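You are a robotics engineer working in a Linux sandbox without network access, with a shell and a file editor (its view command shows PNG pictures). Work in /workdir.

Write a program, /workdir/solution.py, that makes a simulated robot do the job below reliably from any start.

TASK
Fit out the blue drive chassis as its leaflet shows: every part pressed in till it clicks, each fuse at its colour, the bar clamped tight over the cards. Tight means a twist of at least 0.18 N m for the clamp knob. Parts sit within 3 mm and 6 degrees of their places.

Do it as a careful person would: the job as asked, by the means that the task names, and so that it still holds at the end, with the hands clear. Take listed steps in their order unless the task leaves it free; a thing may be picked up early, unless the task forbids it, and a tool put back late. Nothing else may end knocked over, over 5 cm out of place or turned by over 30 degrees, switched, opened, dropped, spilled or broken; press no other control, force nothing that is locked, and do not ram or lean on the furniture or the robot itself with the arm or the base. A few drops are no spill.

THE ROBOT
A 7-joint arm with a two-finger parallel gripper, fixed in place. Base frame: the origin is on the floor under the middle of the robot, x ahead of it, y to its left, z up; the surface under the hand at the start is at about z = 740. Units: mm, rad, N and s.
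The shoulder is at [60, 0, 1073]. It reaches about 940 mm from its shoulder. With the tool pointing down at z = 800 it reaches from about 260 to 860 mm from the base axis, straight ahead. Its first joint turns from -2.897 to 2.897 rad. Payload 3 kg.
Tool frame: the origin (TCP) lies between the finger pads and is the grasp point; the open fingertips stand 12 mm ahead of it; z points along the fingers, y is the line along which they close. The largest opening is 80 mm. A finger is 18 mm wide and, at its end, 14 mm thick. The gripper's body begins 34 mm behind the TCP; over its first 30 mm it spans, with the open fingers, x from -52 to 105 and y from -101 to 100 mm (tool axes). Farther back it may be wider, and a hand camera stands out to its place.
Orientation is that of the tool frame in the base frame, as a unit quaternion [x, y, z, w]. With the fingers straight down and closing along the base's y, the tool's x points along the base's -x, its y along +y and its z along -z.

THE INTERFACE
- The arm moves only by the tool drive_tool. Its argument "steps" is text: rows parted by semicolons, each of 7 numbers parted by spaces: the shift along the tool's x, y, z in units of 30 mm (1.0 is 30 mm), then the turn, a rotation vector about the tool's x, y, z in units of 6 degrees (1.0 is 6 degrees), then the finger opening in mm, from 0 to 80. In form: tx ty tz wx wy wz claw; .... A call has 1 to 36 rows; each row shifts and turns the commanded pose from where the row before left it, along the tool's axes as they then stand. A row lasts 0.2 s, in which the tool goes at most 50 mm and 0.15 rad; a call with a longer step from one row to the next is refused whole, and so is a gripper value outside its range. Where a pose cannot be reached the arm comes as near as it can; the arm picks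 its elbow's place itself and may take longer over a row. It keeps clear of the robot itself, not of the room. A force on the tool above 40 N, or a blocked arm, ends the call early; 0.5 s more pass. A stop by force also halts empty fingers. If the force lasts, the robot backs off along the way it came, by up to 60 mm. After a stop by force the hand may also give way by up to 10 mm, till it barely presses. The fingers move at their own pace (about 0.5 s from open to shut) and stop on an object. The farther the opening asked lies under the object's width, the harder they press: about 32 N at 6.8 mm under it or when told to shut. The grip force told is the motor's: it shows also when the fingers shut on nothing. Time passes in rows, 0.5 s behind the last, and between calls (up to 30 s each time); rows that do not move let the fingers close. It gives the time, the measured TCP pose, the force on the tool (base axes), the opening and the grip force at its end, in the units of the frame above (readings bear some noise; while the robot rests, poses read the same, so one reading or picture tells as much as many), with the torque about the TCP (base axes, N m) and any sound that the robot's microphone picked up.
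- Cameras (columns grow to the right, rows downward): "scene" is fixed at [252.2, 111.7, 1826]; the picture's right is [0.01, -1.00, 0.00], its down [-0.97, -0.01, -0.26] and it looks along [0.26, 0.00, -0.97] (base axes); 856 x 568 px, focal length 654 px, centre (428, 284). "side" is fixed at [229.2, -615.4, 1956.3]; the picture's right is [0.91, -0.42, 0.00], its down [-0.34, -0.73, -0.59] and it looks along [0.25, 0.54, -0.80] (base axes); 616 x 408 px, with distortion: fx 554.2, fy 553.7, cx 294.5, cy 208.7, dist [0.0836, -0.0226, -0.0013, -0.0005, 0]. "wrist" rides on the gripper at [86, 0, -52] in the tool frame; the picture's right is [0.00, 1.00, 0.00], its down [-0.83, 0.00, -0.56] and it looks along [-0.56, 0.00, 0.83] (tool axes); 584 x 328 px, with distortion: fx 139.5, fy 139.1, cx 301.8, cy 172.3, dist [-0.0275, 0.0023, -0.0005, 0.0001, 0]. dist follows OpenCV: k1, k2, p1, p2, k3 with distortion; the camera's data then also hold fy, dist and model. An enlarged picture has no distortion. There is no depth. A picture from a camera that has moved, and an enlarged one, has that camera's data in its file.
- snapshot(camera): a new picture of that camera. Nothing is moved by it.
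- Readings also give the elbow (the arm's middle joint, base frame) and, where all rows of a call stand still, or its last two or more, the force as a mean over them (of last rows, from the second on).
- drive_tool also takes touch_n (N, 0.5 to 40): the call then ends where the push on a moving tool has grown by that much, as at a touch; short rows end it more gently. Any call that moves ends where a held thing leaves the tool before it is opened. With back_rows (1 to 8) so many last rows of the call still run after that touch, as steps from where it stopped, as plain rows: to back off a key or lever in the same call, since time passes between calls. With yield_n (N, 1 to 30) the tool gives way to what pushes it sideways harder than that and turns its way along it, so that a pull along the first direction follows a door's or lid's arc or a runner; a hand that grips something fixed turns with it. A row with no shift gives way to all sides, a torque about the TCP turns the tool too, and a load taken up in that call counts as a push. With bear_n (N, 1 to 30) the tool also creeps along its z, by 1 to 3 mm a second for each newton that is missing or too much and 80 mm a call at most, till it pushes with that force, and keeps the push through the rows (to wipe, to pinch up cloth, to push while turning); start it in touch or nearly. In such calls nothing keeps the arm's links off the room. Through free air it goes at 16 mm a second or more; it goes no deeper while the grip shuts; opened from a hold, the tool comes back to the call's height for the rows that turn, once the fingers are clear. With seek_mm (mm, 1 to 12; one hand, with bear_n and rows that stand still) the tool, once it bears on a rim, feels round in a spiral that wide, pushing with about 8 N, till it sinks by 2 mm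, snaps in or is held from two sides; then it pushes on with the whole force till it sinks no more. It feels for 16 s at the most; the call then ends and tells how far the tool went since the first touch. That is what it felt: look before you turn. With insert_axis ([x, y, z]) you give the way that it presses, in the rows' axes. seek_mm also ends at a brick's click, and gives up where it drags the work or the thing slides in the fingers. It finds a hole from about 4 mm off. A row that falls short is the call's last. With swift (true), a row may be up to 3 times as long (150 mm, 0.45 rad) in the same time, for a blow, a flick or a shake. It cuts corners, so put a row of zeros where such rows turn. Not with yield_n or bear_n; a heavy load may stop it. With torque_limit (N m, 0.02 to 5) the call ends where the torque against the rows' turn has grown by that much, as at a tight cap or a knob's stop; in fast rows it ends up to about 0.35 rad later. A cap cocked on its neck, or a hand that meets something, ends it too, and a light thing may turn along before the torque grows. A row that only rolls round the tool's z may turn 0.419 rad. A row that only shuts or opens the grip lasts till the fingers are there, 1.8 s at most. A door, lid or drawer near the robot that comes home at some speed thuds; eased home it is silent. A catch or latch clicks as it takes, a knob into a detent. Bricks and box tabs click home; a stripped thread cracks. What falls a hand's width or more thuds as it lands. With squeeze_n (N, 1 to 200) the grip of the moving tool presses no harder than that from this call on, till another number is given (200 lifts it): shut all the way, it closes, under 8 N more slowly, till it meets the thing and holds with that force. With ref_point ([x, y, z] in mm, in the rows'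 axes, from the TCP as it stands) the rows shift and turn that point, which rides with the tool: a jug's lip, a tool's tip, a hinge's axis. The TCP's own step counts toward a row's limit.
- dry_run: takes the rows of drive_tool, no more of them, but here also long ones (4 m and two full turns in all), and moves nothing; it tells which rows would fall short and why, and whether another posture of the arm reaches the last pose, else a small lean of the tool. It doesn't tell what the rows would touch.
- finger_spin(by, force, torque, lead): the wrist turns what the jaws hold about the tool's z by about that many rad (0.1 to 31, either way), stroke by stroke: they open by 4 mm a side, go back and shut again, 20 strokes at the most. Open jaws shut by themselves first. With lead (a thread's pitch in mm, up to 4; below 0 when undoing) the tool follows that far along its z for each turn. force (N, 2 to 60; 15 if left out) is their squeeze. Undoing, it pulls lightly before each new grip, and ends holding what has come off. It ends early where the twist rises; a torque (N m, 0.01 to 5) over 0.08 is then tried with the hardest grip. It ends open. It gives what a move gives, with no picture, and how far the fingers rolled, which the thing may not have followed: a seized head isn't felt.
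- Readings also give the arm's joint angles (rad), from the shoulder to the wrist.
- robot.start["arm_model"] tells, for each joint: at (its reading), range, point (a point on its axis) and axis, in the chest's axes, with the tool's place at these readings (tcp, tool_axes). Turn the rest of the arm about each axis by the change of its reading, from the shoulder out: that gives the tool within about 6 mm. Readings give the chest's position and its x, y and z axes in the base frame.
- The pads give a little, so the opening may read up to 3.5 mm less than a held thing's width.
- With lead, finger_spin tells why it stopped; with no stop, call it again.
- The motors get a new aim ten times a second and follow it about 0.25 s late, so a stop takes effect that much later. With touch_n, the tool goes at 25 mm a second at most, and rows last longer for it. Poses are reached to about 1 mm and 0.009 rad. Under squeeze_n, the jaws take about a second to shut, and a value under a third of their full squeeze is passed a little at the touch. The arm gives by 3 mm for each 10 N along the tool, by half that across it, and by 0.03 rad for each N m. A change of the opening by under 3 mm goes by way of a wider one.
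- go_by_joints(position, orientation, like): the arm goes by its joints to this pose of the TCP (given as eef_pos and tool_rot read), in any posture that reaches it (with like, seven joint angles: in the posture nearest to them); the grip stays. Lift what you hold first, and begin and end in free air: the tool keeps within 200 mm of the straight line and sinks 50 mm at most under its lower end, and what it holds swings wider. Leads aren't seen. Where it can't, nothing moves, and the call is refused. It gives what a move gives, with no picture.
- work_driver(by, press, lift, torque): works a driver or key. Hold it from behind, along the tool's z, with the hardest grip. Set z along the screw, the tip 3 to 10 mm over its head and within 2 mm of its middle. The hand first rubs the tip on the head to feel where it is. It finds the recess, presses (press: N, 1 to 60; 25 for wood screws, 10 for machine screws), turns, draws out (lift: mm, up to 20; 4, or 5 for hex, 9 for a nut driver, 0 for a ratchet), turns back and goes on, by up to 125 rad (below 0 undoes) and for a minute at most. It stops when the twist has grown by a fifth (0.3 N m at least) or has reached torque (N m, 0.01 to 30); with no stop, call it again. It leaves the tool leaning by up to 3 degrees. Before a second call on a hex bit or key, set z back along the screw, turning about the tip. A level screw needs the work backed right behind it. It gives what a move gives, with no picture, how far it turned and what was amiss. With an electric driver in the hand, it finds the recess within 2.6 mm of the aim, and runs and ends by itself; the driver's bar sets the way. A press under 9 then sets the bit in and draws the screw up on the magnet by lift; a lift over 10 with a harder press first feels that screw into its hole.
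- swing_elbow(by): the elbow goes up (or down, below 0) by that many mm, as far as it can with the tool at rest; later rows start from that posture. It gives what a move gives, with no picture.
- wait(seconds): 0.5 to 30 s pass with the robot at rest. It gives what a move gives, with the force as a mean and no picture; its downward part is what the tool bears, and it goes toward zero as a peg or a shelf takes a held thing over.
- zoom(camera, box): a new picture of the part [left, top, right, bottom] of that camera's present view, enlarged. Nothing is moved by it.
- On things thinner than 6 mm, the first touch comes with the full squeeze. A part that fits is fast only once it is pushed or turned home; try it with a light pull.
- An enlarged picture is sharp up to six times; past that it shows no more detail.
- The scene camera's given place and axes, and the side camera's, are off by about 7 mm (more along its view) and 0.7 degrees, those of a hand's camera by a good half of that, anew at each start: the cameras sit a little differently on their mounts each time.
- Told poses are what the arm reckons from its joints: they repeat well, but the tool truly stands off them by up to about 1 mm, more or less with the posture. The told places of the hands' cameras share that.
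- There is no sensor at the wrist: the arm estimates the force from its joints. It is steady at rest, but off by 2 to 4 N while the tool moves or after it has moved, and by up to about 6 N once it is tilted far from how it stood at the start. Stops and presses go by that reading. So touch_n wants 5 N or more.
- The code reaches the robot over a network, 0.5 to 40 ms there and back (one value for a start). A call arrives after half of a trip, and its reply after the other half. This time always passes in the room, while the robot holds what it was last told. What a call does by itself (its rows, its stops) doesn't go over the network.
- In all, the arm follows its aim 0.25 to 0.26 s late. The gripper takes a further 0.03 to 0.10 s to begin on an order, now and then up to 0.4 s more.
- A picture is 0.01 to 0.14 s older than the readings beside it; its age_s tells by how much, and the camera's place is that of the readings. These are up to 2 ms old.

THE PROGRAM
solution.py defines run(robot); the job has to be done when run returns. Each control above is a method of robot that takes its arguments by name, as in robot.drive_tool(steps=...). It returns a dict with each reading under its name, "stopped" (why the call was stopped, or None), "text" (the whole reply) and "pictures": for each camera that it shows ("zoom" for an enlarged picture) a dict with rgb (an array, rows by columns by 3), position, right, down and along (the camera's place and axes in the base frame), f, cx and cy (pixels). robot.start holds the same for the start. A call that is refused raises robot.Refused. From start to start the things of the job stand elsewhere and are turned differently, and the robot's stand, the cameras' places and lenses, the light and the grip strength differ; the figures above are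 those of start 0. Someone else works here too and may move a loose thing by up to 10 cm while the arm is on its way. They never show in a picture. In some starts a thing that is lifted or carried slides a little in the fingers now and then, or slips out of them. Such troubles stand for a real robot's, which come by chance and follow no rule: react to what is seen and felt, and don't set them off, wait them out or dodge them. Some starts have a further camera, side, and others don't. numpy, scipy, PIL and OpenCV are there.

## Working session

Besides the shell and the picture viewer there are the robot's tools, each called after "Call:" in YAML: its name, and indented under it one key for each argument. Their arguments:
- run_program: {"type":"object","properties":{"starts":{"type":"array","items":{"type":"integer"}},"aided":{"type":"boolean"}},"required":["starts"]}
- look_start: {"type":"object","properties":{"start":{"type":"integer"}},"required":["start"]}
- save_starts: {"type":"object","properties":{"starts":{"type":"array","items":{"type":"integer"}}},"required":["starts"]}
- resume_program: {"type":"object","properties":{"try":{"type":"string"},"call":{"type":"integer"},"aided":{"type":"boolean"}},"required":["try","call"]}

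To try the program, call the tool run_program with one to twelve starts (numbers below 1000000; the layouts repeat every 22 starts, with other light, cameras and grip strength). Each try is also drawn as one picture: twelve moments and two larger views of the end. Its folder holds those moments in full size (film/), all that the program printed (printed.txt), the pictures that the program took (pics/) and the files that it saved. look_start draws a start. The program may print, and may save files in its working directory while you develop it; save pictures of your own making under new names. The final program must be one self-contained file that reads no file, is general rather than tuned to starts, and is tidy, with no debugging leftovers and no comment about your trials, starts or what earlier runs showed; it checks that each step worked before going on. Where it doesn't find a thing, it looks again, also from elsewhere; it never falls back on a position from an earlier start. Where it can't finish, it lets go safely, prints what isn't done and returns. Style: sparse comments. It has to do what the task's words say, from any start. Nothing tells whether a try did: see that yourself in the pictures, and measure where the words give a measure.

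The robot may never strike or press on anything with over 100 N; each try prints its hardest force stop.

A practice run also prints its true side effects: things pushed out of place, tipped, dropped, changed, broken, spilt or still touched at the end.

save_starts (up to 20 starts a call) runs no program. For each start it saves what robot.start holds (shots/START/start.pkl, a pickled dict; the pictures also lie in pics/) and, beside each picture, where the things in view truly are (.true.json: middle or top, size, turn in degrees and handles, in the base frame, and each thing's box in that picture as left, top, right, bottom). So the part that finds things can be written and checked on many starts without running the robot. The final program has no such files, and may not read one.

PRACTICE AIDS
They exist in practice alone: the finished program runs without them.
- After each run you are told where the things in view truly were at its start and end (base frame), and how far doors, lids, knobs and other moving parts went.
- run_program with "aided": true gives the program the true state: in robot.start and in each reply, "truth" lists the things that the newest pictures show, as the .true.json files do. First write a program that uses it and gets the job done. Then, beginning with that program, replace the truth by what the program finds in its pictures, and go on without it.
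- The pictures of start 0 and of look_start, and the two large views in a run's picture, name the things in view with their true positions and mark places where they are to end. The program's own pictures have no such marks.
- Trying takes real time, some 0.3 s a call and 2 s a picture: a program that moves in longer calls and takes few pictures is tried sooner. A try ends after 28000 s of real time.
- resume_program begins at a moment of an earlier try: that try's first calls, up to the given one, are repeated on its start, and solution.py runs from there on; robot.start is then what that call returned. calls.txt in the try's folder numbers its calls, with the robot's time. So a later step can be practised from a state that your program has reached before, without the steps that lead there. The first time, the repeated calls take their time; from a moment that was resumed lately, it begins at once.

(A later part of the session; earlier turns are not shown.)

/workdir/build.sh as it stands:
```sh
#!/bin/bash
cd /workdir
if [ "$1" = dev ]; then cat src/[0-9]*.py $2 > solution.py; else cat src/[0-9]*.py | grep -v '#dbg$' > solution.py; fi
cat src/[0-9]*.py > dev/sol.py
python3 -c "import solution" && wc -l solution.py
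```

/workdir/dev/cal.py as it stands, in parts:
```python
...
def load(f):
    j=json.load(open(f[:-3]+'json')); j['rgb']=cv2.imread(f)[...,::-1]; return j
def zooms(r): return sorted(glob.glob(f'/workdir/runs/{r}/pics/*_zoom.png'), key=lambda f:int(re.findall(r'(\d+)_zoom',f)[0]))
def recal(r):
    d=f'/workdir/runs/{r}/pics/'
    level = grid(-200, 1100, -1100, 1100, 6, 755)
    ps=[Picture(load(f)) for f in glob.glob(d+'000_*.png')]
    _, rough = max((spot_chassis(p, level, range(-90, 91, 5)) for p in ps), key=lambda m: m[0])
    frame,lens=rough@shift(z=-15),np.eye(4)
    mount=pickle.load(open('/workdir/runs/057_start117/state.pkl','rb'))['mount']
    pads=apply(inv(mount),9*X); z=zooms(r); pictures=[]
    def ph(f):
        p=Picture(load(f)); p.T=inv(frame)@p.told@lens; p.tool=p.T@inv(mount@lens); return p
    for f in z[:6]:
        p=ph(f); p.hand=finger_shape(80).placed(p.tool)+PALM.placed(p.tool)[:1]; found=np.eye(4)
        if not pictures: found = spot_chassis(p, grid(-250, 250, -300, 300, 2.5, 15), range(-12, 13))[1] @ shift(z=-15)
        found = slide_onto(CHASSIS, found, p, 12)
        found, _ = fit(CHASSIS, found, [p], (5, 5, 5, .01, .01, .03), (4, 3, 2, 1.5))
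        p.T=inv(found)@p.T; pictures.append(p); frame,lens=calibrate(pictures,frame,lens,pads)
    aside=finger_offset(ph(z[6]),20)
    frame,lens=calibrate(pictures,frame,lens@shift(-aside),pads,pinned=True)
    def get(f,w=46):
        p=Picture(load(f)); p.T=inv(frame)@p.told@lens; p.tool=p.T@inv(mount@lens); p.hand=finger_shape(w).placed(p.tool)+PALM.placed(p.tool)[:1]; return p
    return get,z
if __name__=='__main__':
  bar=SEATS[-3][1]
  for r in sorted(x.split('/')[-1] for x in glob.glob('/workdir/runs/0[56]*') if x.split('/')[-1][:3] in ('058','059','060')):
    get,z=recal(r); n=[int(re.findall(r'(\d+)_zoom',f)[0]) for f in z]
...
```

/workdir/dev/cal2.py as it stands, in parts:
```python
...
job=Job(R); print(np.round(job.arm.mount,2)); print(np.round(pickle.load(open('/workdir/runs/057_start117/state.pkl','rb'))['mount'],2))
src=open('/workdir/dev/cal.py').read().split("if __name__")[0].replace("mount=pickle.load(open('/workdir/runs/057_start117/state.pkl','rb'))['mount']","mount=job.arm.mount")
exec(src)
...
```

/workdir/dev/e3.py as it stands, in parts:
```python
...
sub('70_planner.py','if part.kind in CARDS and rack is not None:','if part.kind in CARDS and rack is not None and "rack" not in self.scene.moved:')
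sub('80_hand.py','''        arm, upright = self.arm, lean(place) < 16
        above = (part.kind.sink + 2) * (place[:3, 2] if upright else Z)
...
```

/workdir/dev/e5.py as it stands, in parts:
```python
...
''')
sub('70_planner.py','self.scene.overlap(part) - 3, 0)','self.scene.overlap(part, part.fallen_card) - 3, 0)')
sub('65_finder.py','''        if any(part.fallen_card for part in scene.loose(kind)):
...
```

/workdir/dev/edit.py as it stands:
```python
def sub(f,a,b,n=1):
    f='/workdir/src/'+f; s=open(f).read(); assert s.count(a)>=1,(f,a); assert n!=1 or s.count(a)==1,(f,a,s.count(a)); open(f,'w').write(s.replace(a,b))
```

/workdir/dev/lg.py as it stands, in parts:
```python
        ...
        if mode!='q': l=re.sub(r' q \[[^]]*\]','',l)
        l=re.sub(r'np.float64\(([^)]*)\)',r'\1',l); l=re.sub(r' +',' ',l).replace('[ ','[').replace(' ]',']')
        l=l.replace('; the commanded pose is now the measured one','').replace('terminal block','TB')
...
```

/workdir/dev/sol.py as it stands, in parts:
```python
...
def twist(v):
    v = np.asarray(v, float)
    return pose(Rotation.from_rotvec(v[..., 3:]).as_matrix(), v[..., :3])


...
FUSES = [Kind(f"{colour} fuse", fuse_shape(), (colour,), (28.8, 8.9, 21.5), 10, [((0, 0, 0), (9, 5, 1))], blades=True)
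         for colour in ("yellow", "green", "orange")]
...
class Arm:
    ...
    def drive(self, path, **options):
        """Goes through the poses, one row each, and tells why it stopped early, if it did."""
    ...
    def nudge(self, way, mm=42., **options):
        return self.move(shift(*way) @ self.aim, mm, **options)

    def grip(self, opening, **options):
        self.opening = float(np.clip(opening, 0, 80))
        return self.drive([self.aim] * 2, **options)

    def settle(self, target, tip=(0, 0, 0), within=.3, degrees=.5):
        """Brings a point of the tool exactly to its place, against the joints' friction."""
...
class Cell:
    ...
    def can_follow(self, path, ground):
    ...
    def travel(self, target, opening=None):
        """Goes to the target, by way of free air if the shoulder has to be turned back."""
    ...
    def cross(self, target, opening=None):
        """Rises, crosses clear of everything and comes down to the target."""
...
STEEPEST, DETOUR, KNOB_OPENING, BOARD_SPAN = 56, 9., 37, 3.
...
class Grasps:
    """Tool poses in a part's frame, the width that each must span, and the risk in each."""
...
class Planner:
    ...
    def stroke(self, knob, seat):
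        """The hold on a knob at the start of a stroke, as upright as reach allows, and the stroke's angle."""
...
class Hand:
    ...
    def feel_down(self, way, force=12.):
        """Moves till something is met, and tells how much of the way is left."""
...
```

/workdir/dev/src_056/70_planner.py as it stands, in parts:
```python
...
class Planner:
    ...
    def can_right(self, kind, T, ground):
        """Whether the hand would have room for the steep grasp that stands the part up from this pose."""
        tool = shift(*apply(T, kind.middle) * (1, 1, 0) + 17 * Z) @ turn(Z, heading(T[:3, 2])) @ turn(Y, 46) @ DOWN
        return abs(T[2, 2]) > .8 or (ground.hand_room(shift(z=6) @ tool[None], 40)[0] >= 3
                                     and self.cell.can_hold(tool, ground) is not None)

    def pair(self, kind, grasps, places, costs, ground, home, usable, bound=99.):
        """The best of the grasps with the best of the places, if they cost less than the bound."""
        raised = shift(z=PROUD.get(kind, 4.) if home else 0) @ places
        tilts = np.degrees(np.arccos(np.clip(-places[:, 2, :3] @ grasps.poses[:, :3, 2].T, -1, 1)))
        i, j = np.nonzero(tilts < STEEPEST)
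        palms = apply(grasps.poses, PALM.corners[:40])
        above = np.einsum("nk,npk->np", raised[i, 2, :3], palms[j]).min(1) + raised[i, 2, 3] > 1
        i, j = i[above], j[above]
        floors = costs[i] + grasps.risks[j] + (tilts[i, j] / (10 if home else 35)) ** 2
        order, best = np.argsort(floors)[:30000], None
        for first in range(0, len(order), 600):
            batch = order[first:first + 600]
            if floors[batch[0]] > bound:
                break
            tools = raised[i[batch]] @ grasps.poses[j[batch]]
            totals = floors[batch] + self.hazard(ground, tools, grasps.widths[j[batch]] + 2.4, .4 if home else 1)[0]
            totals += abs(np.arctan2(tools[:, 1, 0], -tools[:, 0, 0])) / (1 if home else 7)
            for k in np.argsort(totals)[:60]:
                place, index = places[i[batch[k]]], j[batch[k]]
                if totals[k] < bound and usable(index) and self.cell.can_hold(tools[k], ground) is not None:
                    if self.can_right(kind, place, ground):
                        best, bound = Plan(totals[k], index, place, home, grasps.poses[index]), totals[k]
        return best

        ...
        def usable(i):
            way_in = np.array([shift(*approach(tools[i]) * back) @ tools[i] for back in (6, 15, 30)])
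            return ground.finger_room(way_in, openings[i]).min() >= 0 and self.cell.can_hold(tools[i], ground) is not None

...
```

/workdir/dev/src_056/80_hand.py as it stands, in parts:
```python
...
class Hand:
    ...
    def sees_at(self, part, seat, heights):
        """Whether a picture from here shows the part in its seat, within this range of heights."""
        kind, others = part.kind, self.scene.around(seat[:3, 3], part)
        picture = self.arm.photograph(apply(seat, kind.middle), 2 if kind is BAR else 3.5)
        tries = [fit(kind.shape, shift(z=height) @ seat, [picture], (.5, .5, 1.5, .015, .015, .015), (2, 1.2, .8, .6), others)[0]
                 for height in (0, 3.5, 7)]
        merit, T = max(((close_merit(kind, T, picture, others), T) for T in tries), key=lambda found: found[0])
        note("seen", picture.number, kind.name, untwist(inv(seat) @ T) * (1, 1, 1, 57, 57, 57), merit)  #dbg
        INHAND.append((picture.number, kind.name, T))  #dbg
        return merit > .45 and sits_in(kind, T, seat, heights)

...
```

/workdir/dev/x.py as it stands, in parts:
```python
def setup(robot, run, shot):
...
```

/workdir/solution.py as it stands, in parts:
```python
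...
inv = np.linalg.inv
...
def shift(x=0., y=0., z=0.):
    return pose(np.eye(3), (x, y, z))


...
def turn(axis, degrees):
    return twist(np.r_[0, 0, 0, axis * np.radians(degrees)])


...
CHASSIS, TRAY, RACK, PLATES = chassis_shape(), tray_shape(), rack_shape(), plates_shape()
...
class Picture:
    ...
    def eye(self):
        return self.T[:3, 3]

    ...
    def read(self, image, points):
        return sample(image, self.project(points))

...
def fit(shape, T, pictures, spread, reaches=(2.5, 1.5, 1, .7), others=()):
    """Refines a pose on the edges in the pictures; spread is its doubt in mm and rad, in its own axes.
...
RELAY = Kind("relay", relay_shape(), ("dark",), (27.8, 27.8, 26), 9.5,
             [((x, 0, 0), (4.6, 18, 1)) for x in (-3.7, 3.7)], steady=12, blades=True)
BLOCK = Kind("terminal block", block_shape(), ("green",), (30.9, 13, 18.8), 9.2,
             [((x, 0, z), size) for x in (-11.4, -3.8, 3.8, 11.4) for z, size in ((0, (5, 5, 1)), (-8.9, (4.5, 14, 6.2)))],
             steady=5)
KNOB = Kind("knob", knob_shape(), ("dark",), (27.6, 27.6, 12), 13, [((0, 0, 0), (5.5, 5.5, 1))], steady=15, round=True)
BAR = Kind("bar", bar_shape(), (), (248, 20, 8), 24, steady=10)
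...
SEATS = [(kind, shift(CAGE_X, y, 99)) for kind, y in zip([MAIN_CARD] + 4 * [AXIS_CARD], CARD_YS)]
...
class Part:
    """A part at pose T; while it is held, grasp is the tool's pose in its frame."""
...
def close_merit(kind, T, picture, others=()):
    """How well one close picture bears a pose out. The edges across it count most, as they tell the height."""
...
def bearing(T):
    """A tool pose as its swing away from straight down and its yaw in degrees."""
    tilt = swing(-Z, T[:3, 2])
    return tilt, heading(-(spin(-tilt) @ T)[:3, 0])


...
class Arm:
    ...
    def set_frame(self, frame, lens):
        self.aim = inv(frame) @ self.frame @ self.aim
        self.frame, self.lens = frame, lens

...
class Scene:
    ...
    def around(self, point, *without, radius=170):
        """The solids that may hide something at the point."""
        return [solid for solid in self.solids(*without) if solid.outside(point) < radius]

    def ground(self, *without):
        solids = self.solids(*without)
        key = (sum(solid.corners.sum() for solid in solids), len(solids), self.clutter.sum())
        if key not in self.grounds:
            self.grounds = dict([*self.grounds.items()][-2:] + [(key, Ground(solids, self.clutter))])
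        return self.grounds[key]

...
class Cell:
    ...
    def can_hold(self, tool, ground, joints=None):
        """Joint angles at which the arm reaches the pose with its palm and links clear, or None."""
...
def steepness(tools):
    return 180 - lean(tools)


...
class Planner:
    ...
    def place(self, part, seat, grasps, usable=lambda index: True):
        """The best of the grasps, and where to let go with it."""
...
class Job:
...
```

View /workdir/pics/a.png

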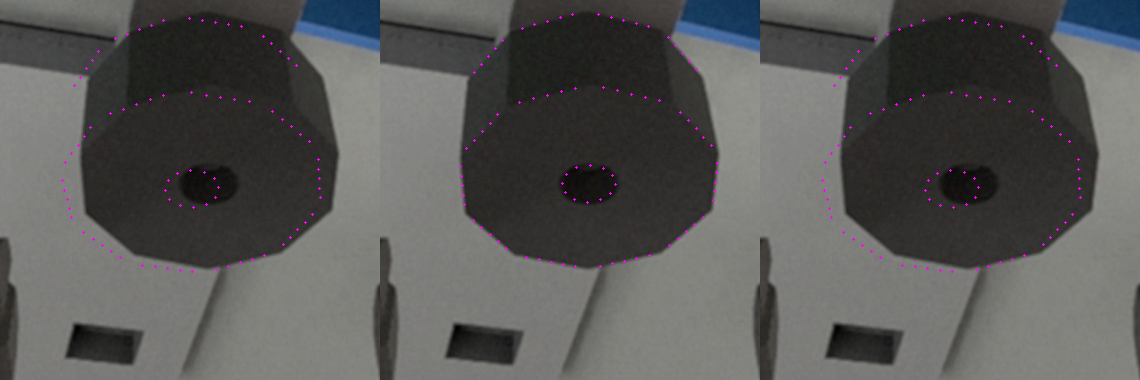

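Call:
save_starts:
  starts: [100,101,102,103,104,106,107,118,119,120,121]

```text
shots/100: start.pkl, pics/000_scene.true.json, pics/000_wrist.true.json, pics/000_side.true.json
shots/101: start.pkl, pics/000_scene.true.json, pics/000_wrist.true.json, pics/000_side.true.json
shots/102: start.pkl, pics/000_scene.true.json, pics/000_wrist.true.json, pics/000_side.true.json
shots/103: start.pkl, pics/000_scene.true.json, pics/000_wrist.true.json, pics/000_side.true.json
shots/104: start.pkl, pics/000_scene.true.json, pics/000_wrist.true.json, pics/000_side.true.json
shots/106: start.pkl, pics/000_scene.true.json, pics/000_wrist.true.json, pics/000_side.true.json
shots/107: start.pkl, pics/000_scene.true.json, pics/000_wrist.true.json, pics/000_side.true.json
shots/118: start.pkl, pics/000_scene.true.json, pics/000_wrist.true.json, pics/000_side.true.json
shots/119: start.pkl, pics/000_scene.true.json, pics/000_wrist.true.json, pics/000_side.true.json
shots/120: start.pkl, pics/000_scene.true.json, pics/000_wrist.true.json, pics/000_side.true.json
shots/121: start.pkl, pics/000_scene.true.json, pics/000_wrist.true.json, pics/000_side.true.json
```

```bash
cd /workdir && cp -r src dev/src_058 && cp solution.py dev/solution_058.py && cat > dev/way.py <<'EOF'
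import sys; sys.path.insert(0,'/workdir/dev')
from cal import *
class R: start=pickle.load(open('/workdir/shots/105/start.pkl','rb'))
job=Job(R); sc=job.scene
frame=shift(749.7,75,736)@shift(-41.5,0,0); job.arm.set_frame(frame,np.eye(4))
sc.clutter[:]=0
B=inv(frame)
def at(x,y,z,yaw): return B@shift(x,y,z)@turn(Z,yaw)
sc.parts=[Part(k,T,1) for k,T in SEATS[:6]]
for p in sc.parts: p.fitted=True
sc.parts+=[Part(RELAY,at(426,-217,770,-103+90),1),Part(BLOCK,at(547,-217,765,124+90),1),Part(BLOCK,at(479,67,765,-136+90),1),Part(BAR,at(564,55,760,-86),1)]
sc.fixtures['tray']=(TRAY,at(655,-190,736,0))
kind,seat=SEATS[6]; print(kind.name)
for yaw,way in product((-155,25),(90,-90)):
    T=at(553,-317,740.5,yaw)@turn(X,way)@shift(*-kind.middle)
    part=Part(kind,T,1); sc.parts.append(part)
    plan=job.planner.plan(part,seat)
    if plan:
        part.grasp=plan.grasp; g=sc.ground()
        tool=plan.place@plan.grasp
        print(yaw,way,round(plan.cost,1),plan.home,(frame@tool)[:3,3].round(),round(float(steepness(tool))),np.round(bearing(tool)[1]),[job.cell.can_hold(shift(z=h)@tool,g) is not None for h in (0,10,22,34,52)], np.round(job.cell.can_hold(tool,g),2))
    sc.parts.remove(part)
EOF
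cd dev && python3 way.py; sed -n '/^class Linkage/,/^def bearing/p' ../solution.py; for f in 388 396; do cat ../runs/060_start105/pics/${f}_zoom.json; echo; done
```

```text
green fuse
-155 90 21.2 False [ 658. -217.  772.] 56 -90.0 [True, True, True, True, True] [-0.7   1.07  0.18  1.3   0.63  1.43  0.7 ]
-155 -90 21.0 False [ 658. -216.  770.] 52 -90.0 [True, True, True, True, True] [-0.68  1.02  0.18  1.36  0.6   1.36  0.71]
25 90 19.9 False [ 658. -218.  769.] 56 -90.0 [True, True, True, True, True] [-0.7   1.07  0.18  1.3   0.63  1.43  0.7 ]
25 -90 22.3 False [ 658. -216.  772.] 52 -90.0 [True, True, True, True, True] [-0.68  1.02  0.18  1.36  0.6   1.36  0.71]
class Linkage:
    """The arm's joints, to foresee what it can reach and where its links will be."""

    def __init__(self, start):
        model = start["arm_model"]
        chest = pose(np.transpose(start["chest axes"]), start["chest position"])
        self.rest = np.array(model["at"])
        self.low, self.high = np.transpose(model["range"])
        self.points = apply(chest, model["point"])
        self.axes = unit(np.array(model["axis"]) @ chest[:3, :3].T)
        self.tool = chest @ pose(Rotation.from_matrix(np.transpose(model["tool_axes"])).as_matrix(), model["tcp"])
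        wrist = apply(inv(self.tool), self.points[5])
        self.wrist_depth, self.wrist_radius = -wrist[2], norm(wrist[:2])
        stretched = [self.forward(np.r_[self.rest[:3], bend, self.rest[4:]])[1] for bend in np.arange(.2, .9, .05)]
        self.reach = max(norm(points[5] - points[1]) for points in stretched)

    def slack(self, tools):
        """How much reach the arm has to spare, at best, in poses in the base frame."""
        way = apply(tools, -self.wrist_depth * Z) - self.points[1]
        along = (way * tools[:, :3, 2]).sum(1)
        return self.reach - np.hypot(along, np.sqrt((way ** 2).sum(1) - along ** 2) - self.wrist_radius)

    def forward(self, joints):
        turns = Rotation.from_rotvec(self.axes * (joints - self.rest)[:, None]).as_matrix()
        links = pose(turns, self.points - np.einsum("nij,nj->ni", turns, self.points))
        for i in range(1, 7):
            links[i] = links[i - 1] @ links[i]
        points = np.einsum("nij,nj->ni", links[:, :3, :3], self.points) + links[:, :3, 3]
        return links[6] @ self.tool, points, np.einsum("nij,nj->ni", links[:, :3, :3], self.axes)

    def elbow_up(self, target):
        """Rough joint angles for a pose in the base frame."""
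        azimuth, middle = np.arctan2(target[1, 3], target[0, 3]), (self.low[6] + self.high[6]) / 2
        roll = middle + wrap(azimuth - np.radians(bearing(target)[1]) - middle)
        return np.array([azimuth, .5, 0, 1.7, 0, .9, roll])

    def yaw_between(self, joints, start, target):
        """About how many degrees to turn from start to target, so that the last joint keeps off its stops."""
        first, last = self.elbow_up(start), self.elbow_up(target)
        return np.degrees(joints[6] + last[0] - first[0] - last[6])

    def solve(self, target, joints=None, rounds=12):
        """Joint angles for a pose in the base frame, or None; with no joints given, elbow up."""
        centring = .3 if joints is None else 0
        if joints is None:
            joints, rounds = self.elbow_up(target), 30
        for _ in range(rounds):
            tool, points, axes = self.forward(joints)
            error = np.r_[(target - tool)[:3, 3] / 300, untwist(target @ inv(tool))[3:]]
            if norm(error) < .002:
                return joints
            rates = np.vstack([np.cross(axes, tool[:3, 3] - points).T / 300, axes.T])
            back = rates.T @ inv(rates @ rates.T + 1e-3 * np.eye(6))
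            wish = np.array([0, 0, -centring * joints[2], 0, 0, 0, 0])
            step = back @ error + min(1, 20 * norm(error)) * (wish - back @ rates @ wish)
            joints = joints + step * min(1, .4 / abs(step).max())
            joints = np.clip(joints, self.low + (.08, .08, .08, .42, .08, .1, .1), self.high - .1)
        return None

    def balls(self, joints):
        """Centres and radii of spheres round the wrist and the forearm."""
        _, points, axes = self.forward(joints)
        places = [(0, 0, 62), (90, 0, 60), (85, 90, 52), (70, 170, 55), (0, 260, 68)]
        return [(points[5] + side * axes[5] - back * axes[4], radius) for side, back, radius in places]


def bearing(T):
{"position": [536.2, -147.5, 837.3], "right": [-0.5059, -0.8626, 0.0033], "down": [-0.7501, 0.4419, 0.492], "along": [-0.4259, 0.2464, -0.8706], "f": 346.8, "cx": 284.4, "cy": 3.8, "age_s": 0.04}
{"position": [475.0, -106.4, 976.0], "right": [-0.5026, -0.8645, 0.0042], "down": [-0.7152, 0.4185, 0.5598], "along": [-0.4857, 0.2784, -0.8286], "f": 530.3, "cx": 277.7, "cy": 520.0, "age_s": 0.03}
```

```bash
cd /workdir && cat > dev/way.py <<'EOF'
import sys; sys.path.insert(0,'/workdir/dev')
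from cal import *
class R: start=pickle.load(open('/workdir/shots/105/start.pkl','rb'))
job=Job(R); sc=job.scene
frame=shift(749.7,75,736)@shift(-41.5,0,0); job.arm.set_frame(frame,np.eye(4))
sc.clutter[:]=0
B=inv(frame)
def at(x,y,z,yaw): return B@shift(x,y,z)@turn(Z,yaw)
sc.parts=[Part(k,T,1) for k,T in SEATS[:6]]
for p in sc.parts: p.fitted=True
sc.parts+=[Part(RELAY,at(426,-217,770,-103+90),1),Part(BLOCK,at(547,-217,765,124+90),1),Part(BLOCK,at(479,67,765,-136+90),1),Part(BLOCK,at(648,-95,765,34),1),Part(BAR,at(564,55,760,-86),1)]
kind,seat=SEATS[6]
sc.fixtures['tray']=(TRAY,at(655,-190,736,0))
sc.parts+=[Part(FUSES[2],at(586,-145,775,90),1)]
rng=np.random.default_rng(0)
for n in range(14):
    if n==7: del sc.fixtures['tray']
    T=at(553,-317,740.5,-155+180*(n%2)+rng.normal()*3)@turn(X,90*(1 if n%4<2 else -1))@shift(*-kind.middle)
    part=Part(kind,T,1); sc.parts.append(part)
    plan=job.planner.plan(part,seat)
    if plan:
        part.grasp=plan.grasp@twist(rng.normal(size=6)*(.5,.5,.5,.01,.01,.03)); g=sc.ground()
        pick=plan.pick
        plan=job.planner.place(part,seat,Grasps(part.grasp[None],np.array([29.]),np.zeros(1)))
        if plan:
            tool=plan.place@plan.grasp; hov=shift(z=22)@tool
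            job.arm.aim=shift(z=30)@pick; job.cell.load=part
            job.arm.reading=dict(job.arm.reading); job.arm.reading['joint angles']=job.cell.can_hold(job.arm.aim,g)
            routes=list(islice(job.cell.routes(hov,g,29),0,None,4)) if job.arm.reading['joint angles'] is not None else []
            print(n,round(plan.cost,1),(frame@tool)[:3,3].round(),round(float(steepness(tool))),np.round(bearing(tool)[1]),[int(job.cell.can_hold(shift(z=h)@tool,g) is not None) for h in (0,10,22,34,52)], np.round(job.cell.can_hold(tool,g),2),[int(job.cell.can_follow((a+b)[::-2][::-1],g)) for a,b in routes],flush=True)
    sc.parts.remove(part)
print(job.arm.linkage.low,job.arm.linkage.high)
EOF
cd dev && time python3 way.py
```

```text
0 14.1 [ 658. -254.  772.] 52 -92.0 [1, 1, 1, 1, 1] [-0.72  1.09  0.17  1.22  0.57  1.44  0.76] [1, 1, 1, 1, 1, 1, 1, 1, 1, 1, 1, 1]
1 12.9 [ 657. -256.  769.] 55 -90.0 [1, 1, 1, 1, 1] [-0.73  1.13  0.17  1.17  0.58  1.5   0.71] [1, 1, 1, 1, 1, 1, 1, 1, 1, 1, 1, 1]
2 14.1 [ 658. -255.  770.] 53 -90.0 [1, 1, 1, 1, 1] [-0.72  1.11  0.17  1.2   0.57  1.46  0.72] [1, 1, 1, 1, 1, 1, 1, 1, 1, 1, 1, 1]
3 13.0 [ 658. -255.  771.] 56 -88.0 [1, 1, 1, 1, 1] [-0.73  1.14  0.17  1.15  0.59  1.52  0.7 ] [1, 1, 1, 1, 1, 1, 1, 1, 1, 1, 1, 1]
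4 14.1 [ 657. -254.  773.] 52 -90.0 [1, 1, 1, 1, 1] [-0.72  1.09  0.17  1.22  0.57  1.45  0.73] [1, 1, 1, 1, 1, 1, 1, 1, 1, 1, 1, 1]
5 32.6 [448. -84. 752.] 20 -63.0 [1, 1, 1, 0, 0] [ 0.69  0.63 -0.87  2.69 -0.81 -0.24  1.87] [1, 0, 0, 1, 1, 0, 0, 1, 0, 0, 0, 1]
6 14.2 [ 658. -254.  771.] 53 -93.0 [1, 1, 1, 1, 1] [-0.72  1.12  0.17  1.18  0.57  1.48  0.78] [1, 1, 1, 1, 1, 1, 1, 1, 1, 1, 1, 1]
7 31.5 [456. -96. 749.] 1 -1.0 [1, 1, 1, 1, 1] [-0.23  0.41 -0.01  2.65 -0.    0.07 -0.22] [1, 1, 1, 1, 1, 1, 1, 1, 1, 1, 1, 1]
8 31.5 [460. -96. 750.] 1 -3.0 [1, 1, 1, 1, 1] [-0.25  0.41  0.01  2.64  0.03  0.09 -0.21] [1, 1, 1, 1, 1, 1, 1, 1, 1, 1, 1, 1]
9 32.2 [459. -95. 750.] 6 4.0 [1, 1, 1, 1, 1] [-0.19  0.41 -0.04  2.57 -0.08  0.27 -0.22] [1, 1, 1, 1, 1, 1, 1, 1, 1, 1, 1, 1]
10 31.5 [456. -94. 750.] 1 1.0 [1, 1, 1, 1, 1] [-0.2   0.41 -0.03  2.65 -0.04  0.07 -0.22] [1, 1, 1, 1, 1, 1, 1, 1, 1, 1, 1, 1]
11 31.5 [458. -94. 749.] 0 2.0 [1, 1, 1, 1, 1] [-0.24  0.41  0.01  2.64  0.03  0.09 -0.29] [1, 1, 1, 1, 1, 1, 1, 1, 1, 1, 1, 1]
12 32.2 [459. -95. 750.] 7 0.0 [1, 1, 1, 1, 1] [-0.21  0.41 -0.02  2.56 -0.04  0.29 -0.2 ] [1, 1, 1, 1, 1, 1, 1, 1, 1, 1, 1, 1]
13 31.5 [458. -95. 749.] 1 1.0 [1, 1, 1, 1, 1] [-0.21  0.41 -0.02  2.63 -0.02  0.1  -0.23] [1, 1, 1, 1, 1, 1, 1, 1, 1, 1, 1, 1]
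[-2.86 -1.73 -2.86  0.1  -2.86 -0.58 -3.65] [2.86 1.73 2.86 3.04 2.86 3.12 2.08]
real	0m10.962s
user	0m12.034s
sys	0m0.524s
```

```bash
cd /workdir && python3 - <<'EOF'
import sys; sys.path.insert(0,'dev')
from edit import sub
sub('80_hand.py','''        tries = [fit(kind.shape, shift(z=height) @ seat, [picture], (.5, .5, 1.5, .015, .015, .015), (2, 1.2, .8, .6), others)[0]
                 for height in (0, 3.5, 7)]
''','''        guesses = [shift(*aside * picture.T[:3, 0] + height * Z) @ seat for aside, height in product((0, -1.5, 1.5), (0, 3.5, 7))]
        tries = [fit(kind.shape, T, [picture], (.5, .5, 1.5, .015, .015, .015), (2, 1.2, .8, .6), others)[0] for T in guesses]
''')
sub('70_planner.py','''        order, best = np.argsort(floors)[:30000], None
''','''        order, best = np.argsort(floors)[:30000], None
        lifts = [shift(z=height) for height in ((0,) if home else (0, kind.sink + 12, kind.sink + 42))]
''')
sub('70_planner.py','''                if totals[k] < bound and usable(index) and self.cell.can_hold(tools[k], ground) is not None:
                    if self.can_right(kind, place, ground):
''','''                if totals[k] < bound and usable(index) and self.can_right(kind, place, ground):
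                    if all(self.cell.can_hold(lift @ tools[k], ground) is not None for lift in lifts):
''')
EOF
./build.sh && awk 'length>130' solution.py; diff dev/solution_058.py solution.py
cat > dev/cal3.py <<'EOF'
import sys; sys.path.insert(0,'/workdir/dev')
from cal import *
src=open('/workdir/dev/cal.py').read().split("if __name__")[0].replace("mount=pickle.load(open('/workdir/runs/057_start117/state.pkl','rb'))['mount']","mount=job.arm.mount")
exec(src)
for r in sorted(x.split('/')[-1] for x in glob.glob('/workdir/runs/0[56]*') if x.split('/')[-1][:3] in ('058','059','060')):
    class R: start=pickle.load(open(f'/workdir/shots/{r[-3:]}/start.pkl','rb'))
    job=Job(R); sc=job.scene; sc.parts=[Part(k,T,1) for k,T in SEATS]
    get,z=recal(r); n=[int(re.findall(r'(\d+)_zoom',f)[0]) for f in z]
    idx=[i for i in range(1,len(z)) if n[i]-n[i-1]>55][-2:]; out=[]
    for i,j in zip(idx,(-2,-1)):
        for q in (i-1,i):
            p=get(z[q],37 if q==i else 32); job.arm.photograph=lambda *a: p
            seen=[]; old=sol.sits_in
            def spy(kind,T,seat,h): seen.append(((T-seat)[:3,3].round(1),round(close_merit(KNOB,T,p,sc.around(seat[:3,3],sc.parts[j])),2))); return old(kind,T,seat,h)
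            sol.sits_in=spy
            a,b=job.hand.sees_at(sc.parts[j],SEATS[j][1],10),job.hand.sees_at(sc.parts[j],SEATS[j][1],1.5)
            sol.sits_in=old
            out.append(f"{int(a)}{int(b)} {seen[0] if seen else ''}".replace('array','').replace('np.float64',''))
    print(r,' | '.join(out),flush=True)
EOF
cd dev && python3 cal3.py; python3 way.py | cut -c1-150
```

```text
2648 solution.py
2036a2037
>         lifts = [shift(z=height) for height in ((0,) if home else (0, kind.sink + 12, kind.sink + 42))]
2046,2047c2047,2048
<                 if totals[k] < bound and usable(index) and self.cell.can_hold(tools[k], ground) is not None:
<                     if self.can_right(kind, place, ground):
---
>                 if totals[k] < bound and usable(index) and self.can_right(kind, place, ground):
>                     if all(self.cell.can_hold(lift @ tools[k], ground) is not None for lift in lifts):
2373,2374c2374,2375
<         tries = [fit(kind.shape, shift(z=height) @ seat, [picture], (.5, .5, 1.5, .015, .015, .015), (2, 1.2, .8, .6), others)[0]
<                  for height in (0, 3.5, 7)]
---
>         guesses = [shift(*aside * picture.T[:3, 0] + height * Z) @ seat for aside, height in product((0, -1.5, 1.5), (0, 3.5, 7))]
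>         tries = [fit(kind.shape, T, [picture], (.5, .5, 1.5, .015, .015, .015), (2, 1.2, .8, .6), others)[0] for T in guesses]
0 14.1 [ 658. -254.  772.] 52 -92.0 [1, 1, 1, 1, 1] [-0.72  1.09  0.17  1.22  0.57  1.44  0.76] [1, 1, 1, 1, 1, 1, 1, 1, 1, 1, 1, 1]
1 12.9 [ 657. -256.  769.] 55 -90.0 [1, 1, 1, 1, 1] [-0.73  1.13  0.17  1.17  0.58  1.5   0.71] [1, 1, 1, 1, 1, 1, 1, 1, 1, 1, 1, 1]
2 14.1 [ 658. -255.  770.] 53 -90.0 [1, 1, 1, 1, 1] [-0.72  1.11  0.17  1.2   0.57  1.46  0.72] [1, 1, 1, 1, 1, 1, 1, 1, 1, 1, 1, 1]
3 13.0 [ 658. -255.  771.] 56 -88.0 [1, 1, 1, 1, 1] [-0.73  1.14  0.17  1.15  0.59  1.52  0.7 ] [1, 1, 1, 1, 1, 1, 1, 1, 1, 1, 1, 1]
4 14.1 [ 657. -254.  773.] 52 -90.0 [1, 1, 1, 1, 1] [-0.72  1.09  0.17  1.22  0.57  1.45  0.73] [1, 1, 1, 1, 1, 1, 1, 1, 1, 1, 1, 1]
5 32.7 [449. -86. 752.] 20 117.0 [1, 1, 1, 1, 1] [-0.4   0.41  0.13  2.51  0.42  0.5  -2.72] [1, 1, 1, 1, 1, 1, 1, 1, 1, 1, 1, 1]
6 14.2 [ 658. -254.  771.] 53 -93.0 [1, 1, 1, 1, 1] [-0.72  1.12  0.17  1.18  0.57  1.48  0.78] [1, 1, 1, 1, 1, 1, 1, 1, 1, 1, 1, 1]
7 31.5 [456. -96. 749.] 1 -1.0 [1, 1, 1, 1, 1] [-0.23  0.41 -0.01  2.65 -0.    0.07 -0.22] [1, 1, 1, 1, 1, 1, 1, 1, 1, 1, 1, 1]
8 31.5 [460. -96. 750.] 1 -3.0 [1, 1, 1, 1, 1] [-0.25  0.41  0.01  2.64  0.03  0.09 -0.21] [1, 1, 1, 1, 1, 1, 1, 1, 1, 1, 1, 1]
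9 32.2 [459. -95. 750.] 6 4.0 [1, 1, 1, 1, 1] [-0.19  0.41 -0.04  2.57 -0.08  0.27 -0.22] [1, 1, 1, 1, 1, 1, 1, 1, 1, 1, 1, 1]
10 31.5 [456. -94. 750.] 1 1.0 [1, 1, 1, 1, 1] [-0.2   0.41 -0.03  2.65 -0.04  0.07 -0.22] [1, 1, 1, 1, 1, 1, 1, 1, 1, 1, 1, 1]
11 31.5 [458. -94. 749.] 0 2.0 [1, 1, 1, 1, 1] [-0.24  0.41  0.01  2.64  0.03  0.09 -0.29] [1, 1, 1, 1, 1, 1, 1, 1, 1, 1, 1, 1]
12 32.2 [459. -95. 750.] 7 0.0 [1, 1, 1, 1, 1] [-0.21  0.41 -0.02  2.56 -0.04  0.29 -0.2 ] [1, 1, 1, 1, 1, 1, 1, 1, 1, 1, 1, 1]
13 31.5 [458. -95. 749.] 1 1.0 [1, 1, 1, 1, 1] [-0.21  0.41 -0.02  2.63 -0.02  0.1  -0.23] [1, 1, 1, 1, 1, 1, 1, 1, 1, 1, 1, 1]
[-2.86 -1.73 -2.86  0.1  -2.86 -0.58 -3.65] [2.86 1.73 2.86 3.04 2.86 3.12 2.08]
Traceback (most recent call last):
  File "/workdir/dev/cal3.py", line 16, in <module>
    a,b=job.hand.sees_at(sc.parts[j],SEATS[j][1],10),job.hand.sees_at(sc.parts[j],SEATS[j][1],1.5)
        ~~~~~~~~~~~~~~~~^^^^^^^^^^^^^^^^^^^^^^^^^^^^
  File "/workdir/dev/sol.py", line 2405, in sees_at
    note("seen", picture.number, kind.name, untwist(inv(seat) @ T) * (1, 1, 1, 57, 57, 57), merit)  #dbg
                 ^^^^^^^^^^^^^^
AttributeError: 'Picture' object has no attribute 'number'
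```

```bash
cd /workdir/dev && sed -i 's/job.arm.photograph=lambda/p.number=0; job.arm.photograph=lambda/' cal3.py && python3 cal3.py 2>&1 | grep -v "^ *[0-9.]* seen"
```

```text
058_start118 10 (([ 0. , -0.3,  6.2]), (0.83)) | 11 (([ 0.2, -0.2, -0.3]), (0.78)) | 10 (([0.3, 0.1, 5.8]), (0.84)) | 11 (([ 0.2, -0.3, -0.2]), (0.86))
058_start119 10 (([-0.1,  0.6,  6. ]), (0.85)) | 11 (([0.2, 0.6, 0. ]), (0.86)) | 10 (([-0. ,  1. ,  5.6]), (0.76)) | 11 (([ 1. ,  0.5, -0.3]), (0.8))
058_start120 10 (([-0.1,  0.4,  6.1]), (0.73)) | 11 (([ 0.4,  0.4, -0.2]), (0.67)) | 10 (([-0.1,  1.2,  6.2]), (0.72)) | 11 (([ 1.2,  0.5, -0.9]), (0.81))
058_start121 10 (([-0.3, -0.3,  5.2]), (0.84)) | 11 (([-0.2,  0. , -0.5]), (0.69)) | 10 (([-0.3,  0.1,  5.4]), (0.8)) | 11 (([-0.2,  0.2, -0.8]), (0.8))
059_start100 10 (([-0.3,  0.9,  5.7]), (0.84)) | 11 (([ 0.3,  0.3, -0.1]), (0.74)) | 10 (([0.3, 1.5, 5.5]), (0.87)) | 11 (([1.5, 0.6, 0. ]), (0.77))
059_start101 10 (([-0.1, -1. ,  5.6]), (0.8)) | 11 (([-0.7, -0.4, -0.1]), (0.82)) | 10 (([-0.2, -0.2,  5.3]), (0.77)) | 11 (([-1.3, -0.2, -0.4]), (0.73))
059_start102 10 (([-0.1, -0.6,  5.5]), (0.8)) | 11 (([-0.3, -0.2,  0.2]), (0.82)) | 10 (([-0.3, -0.2,  6.1]), (0.84)) | 11 (([-0.4,  0.2, -0.3]), (0.85))
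059_start103 10 (([-0.2,  0.1,  5.9]), (0.85)) | 11 (([ 0.1,  0.2, -0.2]), (0.66)) | 10 (([-0.1,  0.5,  6.1]), (0.84)) | 11 (([ 1.3,  0.4, -0.4]), (0.78))
060_start104 10 (([ 0.1, -1.4,  5.5]), (0.84)) | 11 (([-0.4, -0.2, -0.7]), (0.77)) | 10 (([-0.3, -0.9,  5.8]), (0.84)) | 11 (([-1.2, -0.1, -0.8]), (0.81))
060_start105 10 (([-0.2,  1.1,  5. ]), (0.86)) | 11 (([ 1.1,  0.7, -0.2]), (0.75)) | 10 (([0. , 1.6, 5.6]), (0.82)) | 11 (([ 1.7,  0.6, -0.9]), (0.82))
060_start106 10 (([ 0. , -1.2,  5.4]), (0.85)) | 11 (([-0.6, -0.1, -0.7]), (0.68)) | 10 (([-0.2, -0.9,  5.8]), (0.85)) | 11 (([-1.3, -0.1, -0.7]), (0.76))
060_start107 10 (([ 1.3, -0.2,  5.6]), (0.85)) | 11 (([-0.7, -0.8, -0.3]), (0.75)) | 10 (([-0.3, -1.3,  5.7]), (0.84)) | 11 (([-1.6, -0.5, -0.3]), (0.88))
```

```bash
cd /workdir && cat dev/x_end.py | head -50; cat dev/x1.py | head -30; sed -n '/^class Arm/,/def photograph/p' solution.py | sed -n '40,112p'
```

```text
def setup(robot, run, shot):
    st = pickle.load(open(f'/workdir/runs/{run}/state.pkl', 'rb'))
    now = robot.start
    robot.start = pickle.load(open(f'/workdir/shots/{shot}/start.pkl', 'rb'))
    job = Job(robot); arm, sc = job.arm, job.scene
    arm.reading = now; arm.aim = arm.tool; arm.opening = arm.width
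    arm.mount = st['mount']
    arm.set_frame(st['frame'], st['lens'])
    S = {'chassis':CHASSIS,'wall':WALL,'leaflet':LEAFLET,'other leaflet':LEAFLET,'tray':TRAY,'rack':RACK,'rests':RESTS,'plates':PLATES}
    K = {k.name: k for k in CLICKING + [BAR, KNOB]}
    sc.clutter = cv2.resize(st['clutter'], Ground.SIZE[::-1], interpolation=cv2.INTER_NEAREST)
    sc.fixtures = {k: (S[k], T) for k, T in st['fix'].items()}
    sc.parts = [Part(K[n], T, m) for n, T, m in st['parts']]
    for i, (k, T) in enumerate(SEATS):
        for p in sc.parts:
            if p.kind is k and norm((p.T - T)[:3, 3]) < 2: p.fitted = True; job.done[i] = p
    return job, arm, sc


def finish():
    open("log.txt", "w").write("\n".join(LOG))
    print("\n".join(l[:150] for l in LOG if l.startswith(("# REL", "# TROUBLE", "# DONE", "# found", "# plan", "# drag", "# tray [")) and not l.startswith("# drag option")))


def run(robot):
    job, arm, sc = setup(robot, '051_start114', 114)
    job.tray_home = sc.place_of('tray')
    sc.parts.remove(job.done.pop(3))
    sc.clutter[520+20:520+100,720+150:720+260]=0
    sc.parts.append(Part(AXIS_CARD, shift(52.96, 314.97, 79.87) @ turn(Z, -29) @ shift(z=9.15), .7, doubted=True))
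    sc.parts.append(Part(AXIS_CARD, shift(39.37, 289.01, 100.92) @ turn(Z, -29) @ shift(z=9.15), .7, doubted=True))
    try:
        job.complete(3)
        job.complete(4)
        job.withdraw()
    except Exception: traceback.print_exc()
    pickle.dump(dict(frame=job.arm.frame, lens=job.arm.lens, mount=job.arm.mount, shots=SHOTS, inhand=INHAND, clutter=job.scene.clutter[::4, ::4], fix={k: v[1] for k, v in job.scene.fixtures.items()}, parts=[(p.kind.name, p.T, p.merit) for p in job.scene.parts]), open("state.pkl", "wb"))
    finish()
        return reply["stopped"]

    def drive(self, path, **options):
        """Goes through the poses, one row each, and tells why it stopped early, if it did."""
        for first in range(0, len(path), 36):
            start, rows = self.aim, []
            for target in path[first:first + 36]:
                step = untwist(inv(self.aim) @ target)
                rows.append([*step[:3] / 30, *np.degrees(step[3:]) / 6, self.opening])
                self.aim = target
            steps = ";".join(" ".join(f"{value:.5f}" for value in row) for row in rows)
            try:
                stopped = self.take(self.robot.drive_tool(steps=steps, **options))
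            except self.robot.Refused as refusal:
                self.aim = start
                raise Trouble(f"a move was refused ({refusal})")
            if not stopped and "out of reach" in self.reading["text"] and self.miss(self.aim) > 3:
                stopped = "stopped at the end of its reach"
            if stopped:
                way = unit((self.aim - start)[:3, 3])
                on_line = shift(*way * (way @ (self.tool - self.aim)[:3, 3])) @ self.aim
                self.aim = on_line if "row's line" in stopped and np.allclose(start[:3, :3], self.aim[:3, :3]) else self.tool
                return stopped
        return None

    def miss(self, target):
        """How far the tool is from a pose; a degree counts as a mm."""
        way = untwist(inv(target) @ self.tool)
        return norm(np.r_[way[:3], np.degrees(way[3:])])

    def resync(self):
        """In free air, draws the reckoned command towards the measured pose, allowing for friction."""
        way = untwist(inv(self.aim) @ self.tool)
        self.aim = self.aim @ twist(np.r_[.35 * way[:3], unit(way[3:]) * max(0, norm(way[3:]) - .009)])

    def raise_elbow(self):
        if abs(self.joints[2]) > .3:
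            with suppress(self.robot.Refused):
                self.take(self.robot.swing_elbow(by=150))

    def turn_shoulder(self):
        """Takes up the usual posture for the present pose; the arm is less exact in its mirror image."""
        goal = self.frame @ self.aim
        like = self.linkage.solve(goal)
        if like is not None:
            with suppress(self.robot.Refused):
                orientation = Rotation.from_matrix(goal[:3, :3]).as_quat().tolist()
                if self.take(self.robot.go_by_joints(position=goal[:3, 3].tolist(), orientation=orientation, like=like.tolist())):
                    self.aim = self.tool

    def move(self, target, mm=42., **options):
        return self.drive(between(self.aim, target, mm), **options)

    def nudge(self, way, mm=42., **options):
        return self.move(shift(*way) @ self.aim, mm, **options)

    def grip(self, opening, **options):
        self.opening = float(np.clip(opening, 0, 80))
        return self.drive([self.aim] * 2, **options)

    def settle(self, target, tip=(0, 0, 0), within=.3, degrees=.5):
        """Brings a point of the tool exactly to its place, against the joints' friction."""
        for _ in range(7):
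            miss = apply(target, tip) - apply(self.tool, tip)
            twisted = untwist(inv(self.tool) @ target)[3:]
            straight = np.degrees(norm(twisted)) < degrees
            if norm(miss * (1, 1, .5)) < within and straight or norm((self.tool - self.aim)[:3, 3]) > 3:
                return
            turned = self.aim if straight else self.aim @ shift(*tip) @ spin(.6 * twisted) @ inv(shift(*tip))
            if self.move(shift(*.6 * miss * min(1, 5 / norm(miss))) @ turned):
                return

    def photograph(self, point, zoom):
```

```bash
cd /workdir/dev && python3 - <<'EOF'
import sys; sys.path.insert(0,'/workdir/dev')
from cal import *
class R: start=pickle.load(open('/workdir/shots/119/start.pkl','rb'))
job=Job(R)
src=open('/workdir/dev/cal.py').read().split("if __name__")[0].replace("mount=pickle.load(open('/workdir/runs/057_start117/state.pkl','rb'))['mount']","mount=job.arm.mount").replace("return get,z","return frame,lens")
exec(src)
frame,lens=recal('058_start119')
pickle.dump(dict(frame=frame,lens=lens,mount=job.arm.mount,clutter=np.zeros((50,50),np.float32),fix={'chassis':np.eye(4),'wall':np.eye(4),'leaflet':shift(115)},parts=[(k.name,T,1) for k,T in SEATS[:-1]]),open('/workdir/runs/058_start119/state.pkl','wb'))
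print(frame.round(2))
EOF
cat > x2.py <<'EOF'


def run(robot):
    job, arm, sc = setup(robot, '058_start119', 119)
    seat = SEATS[-2][1]; knob = job.done[len(SEATS) - 2]
    hold, sweep = job.planner.stroke(knob, seat)
    print('sweep', sweep, 'tilt', steepness(hold), 'now', steepness(arm.tool))
    tool = lambda angle, height=0.: seat @ shift(z=height) @ turn(Z, -angle) @ hold
    for squeeze in (26,):
        job.cell.travel(tool(0, 24), KNOB_OPENING)
        arm.settle(tool(0, 24), within=.5)
        print('left', job.hand.feel_down(-24 * Z))
        arm.drive([arm.aim] * 3)
        zero = np.array(arm.reading['ft_torque']); f0 = arm.force
        arm.grip(0, squeeze_n=squeeze)
        for angle in range(0, 64, 3):
            arm.drive([tool(angle)] * 3)
            t = np.array(arm.reading['ft_torque']) - zero
            lever = (arm.frame @ arm.tool)[:3, 3] - (arm.frame @ seat)[:3, 3]
            print(squeeze, angle, 'twist', round(t[2] + np.cross(lever / 1000, arm.force - f0)[2], 3), 'width', arm.width, 'grip', arm.reading['gripper_force'])
        arm.grip(KNOB_OPENING, squeeze_n=200)
        arm.nudge(24 * Z, 8)
EOF
cd .. && cat dev/x_end.py dev/x2.py > dev/x.py && ./build.sh dev dev/x.py
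```

```text
[[  0.71  -0.71  -0.   378.78]
 [  0.71   0.71   0.   694.62]
 [  0.    -0.     1.   741.9 ]
 [  0.     0.     0.     1.  ]]
2739 solution.py
```

Call:
resume_program:
  try: "058_start119"
  call: 791

```text
start 119: the program ran to its end; ended at 1194 s after 31 calls; force stops 0; side effects: none; picture: runs/063_start119/film.png
truly, at the start (base frame, mm): retaining bar middle [246.0, 596.0, 756.0], turned -45.0 degrees; main card middle [125.0, 810.0, 788.0], turned -48.0 degrees; axis card middle [87.0, 852.0, 788.0], turned -48.0 degrees; axis card middle [167.0, 763.0, 788.0], turned -48.0 degrees; axis card middle [107.0, 830.0, 788.0], turned -48.0 degrees; axis card middle [147.0, 786.0, 788.0], turned -48.0 degrees; yellow fuse middle [495.0, 438.0, 763.0], turned -45.0 degrees; green fuse middle [471.0, 306.0, 744.0], turned -140.0 degrees; orange fuse middle [462.0, 471.0, 763.0], turned -45.0 degrees; relay middle [724.0, 595.0, 758.0], turned -67.0 degrees; relay middle [512.0, 592.0, 758.0], turned -122.0 degrees; terminal block middle [201.0, 491.0, 754.0], turned 161.0 degrees; terminal block middle [311.0, 594.0, 754.0], turned -142.0 degrees; terminal block middle [707.0, 532.0, 754.0], turned -2.0 degrees; terminal block middle [429.0, 511.0, 754.0], turned 43.0 degrees; clamp knob middle [59.0, 703.0, 748.0], turned -126.0 degrees
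truly, at the end (base frame, mm): retaining bar middle [407.0, 724.0, 844.0], turned 135.0 degrees; main card middle [361.0, 770.0, 797.0], turned -45.0 degrees; axis card middle [454.0, 679.0, 797.0], turned -45.0 degrees; axis card middle [386.0, 746.0, 798.0], turned -45.0 degrees; axis card middle [431.0, 701.0, 797.0], turned -45.0 degrees; axis card middle [408.0, 723.0, 797.0], turned -45.0 degrees; yellow fuse middle [249.0, 744.0, 770.0], turned 135.0 degrees; green fuse middle [268.0, 725.0, 769.0], turned 135.0 degrees; orange fuse middle [288.0, 706.0, 770.0], turned -45.0 degrees; relay middle [346.0, 647.0, 772.0], turned -45.0 degrees; relay middle [314.0, 679.0, 772.0], turned 135.0 degrees; terminal block middle [409.0, 583.0, 768.0], turned -45.0 degrees; terminal block middle [390.0, 602.0, 768.0], turned 135.0 degrees; terminal block middle [429.0, 564.0, 768.0], turned 134.0 degrees; terminal block middle [371.0, 622.0, 768.0], turned -45.0 degrees; clamp knob middle [59.0, 703.0, 748.0], turned -126.0 degrees
sweep 96 tilt 28.0 now 27.969407377919964
left 0.14183889171200667
26 0 twist 0.195 width 28.1 grip 23.5
26 3 twist 0.245 width 28.3 grip 23.6
26 6 twist 0.212 width 28.3 grip 23.6
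26 9 twist 0.187 width 28.3 grip 23.4
26 12 twist 0.058 width 28.1 grip 22.9
26 15 twist 0.001 width 27.8 grip 22.7
26 18 twist -0.011 width 27.6 grip 21.4
26 21 twist -0.163 width 27.1 grip 20.6
26 24 twist -0.204 width 26.7 grip 26.0
26 27 twist 0.21 width 26.2 grip 24.8
26 30 twist 0.331 width 26.2 grip 25.6
26 33 twist 0.421 width 26.5 grip 26.9
26 36 twist 0.357 width 26.9 grip 27.3
26 39 twist 0.318 width 27.1 grip 28.5
26 42 twist 0.4 width 27.6 grip 29.8
26 45 twist 0.462 width 27.6 grip 29.7
26 48 twist 0.423 width 27.8 grip 31.1
26 51 twist 0.366 width 28.1 grip 30.7
26 54 twist 0.325 width 28.1 grip 31.3
26 57 twist 0.34 width 28.1 grip 31.5
26 60 twist 0.152 width 27.8 grip 30.7
26 63 twist 0.158 width 27.6 grip 30.8
```

```bash
cd /workdir && ./build.sh && grep -c "#dbg\|pickle\|open(" solution.py; diff dev/solution_058.py solution.py | wc -l; cp solution.py dev/solution_064.py; cp -r src dev/src_064
```

```text
2648 solution.py
0
14
```

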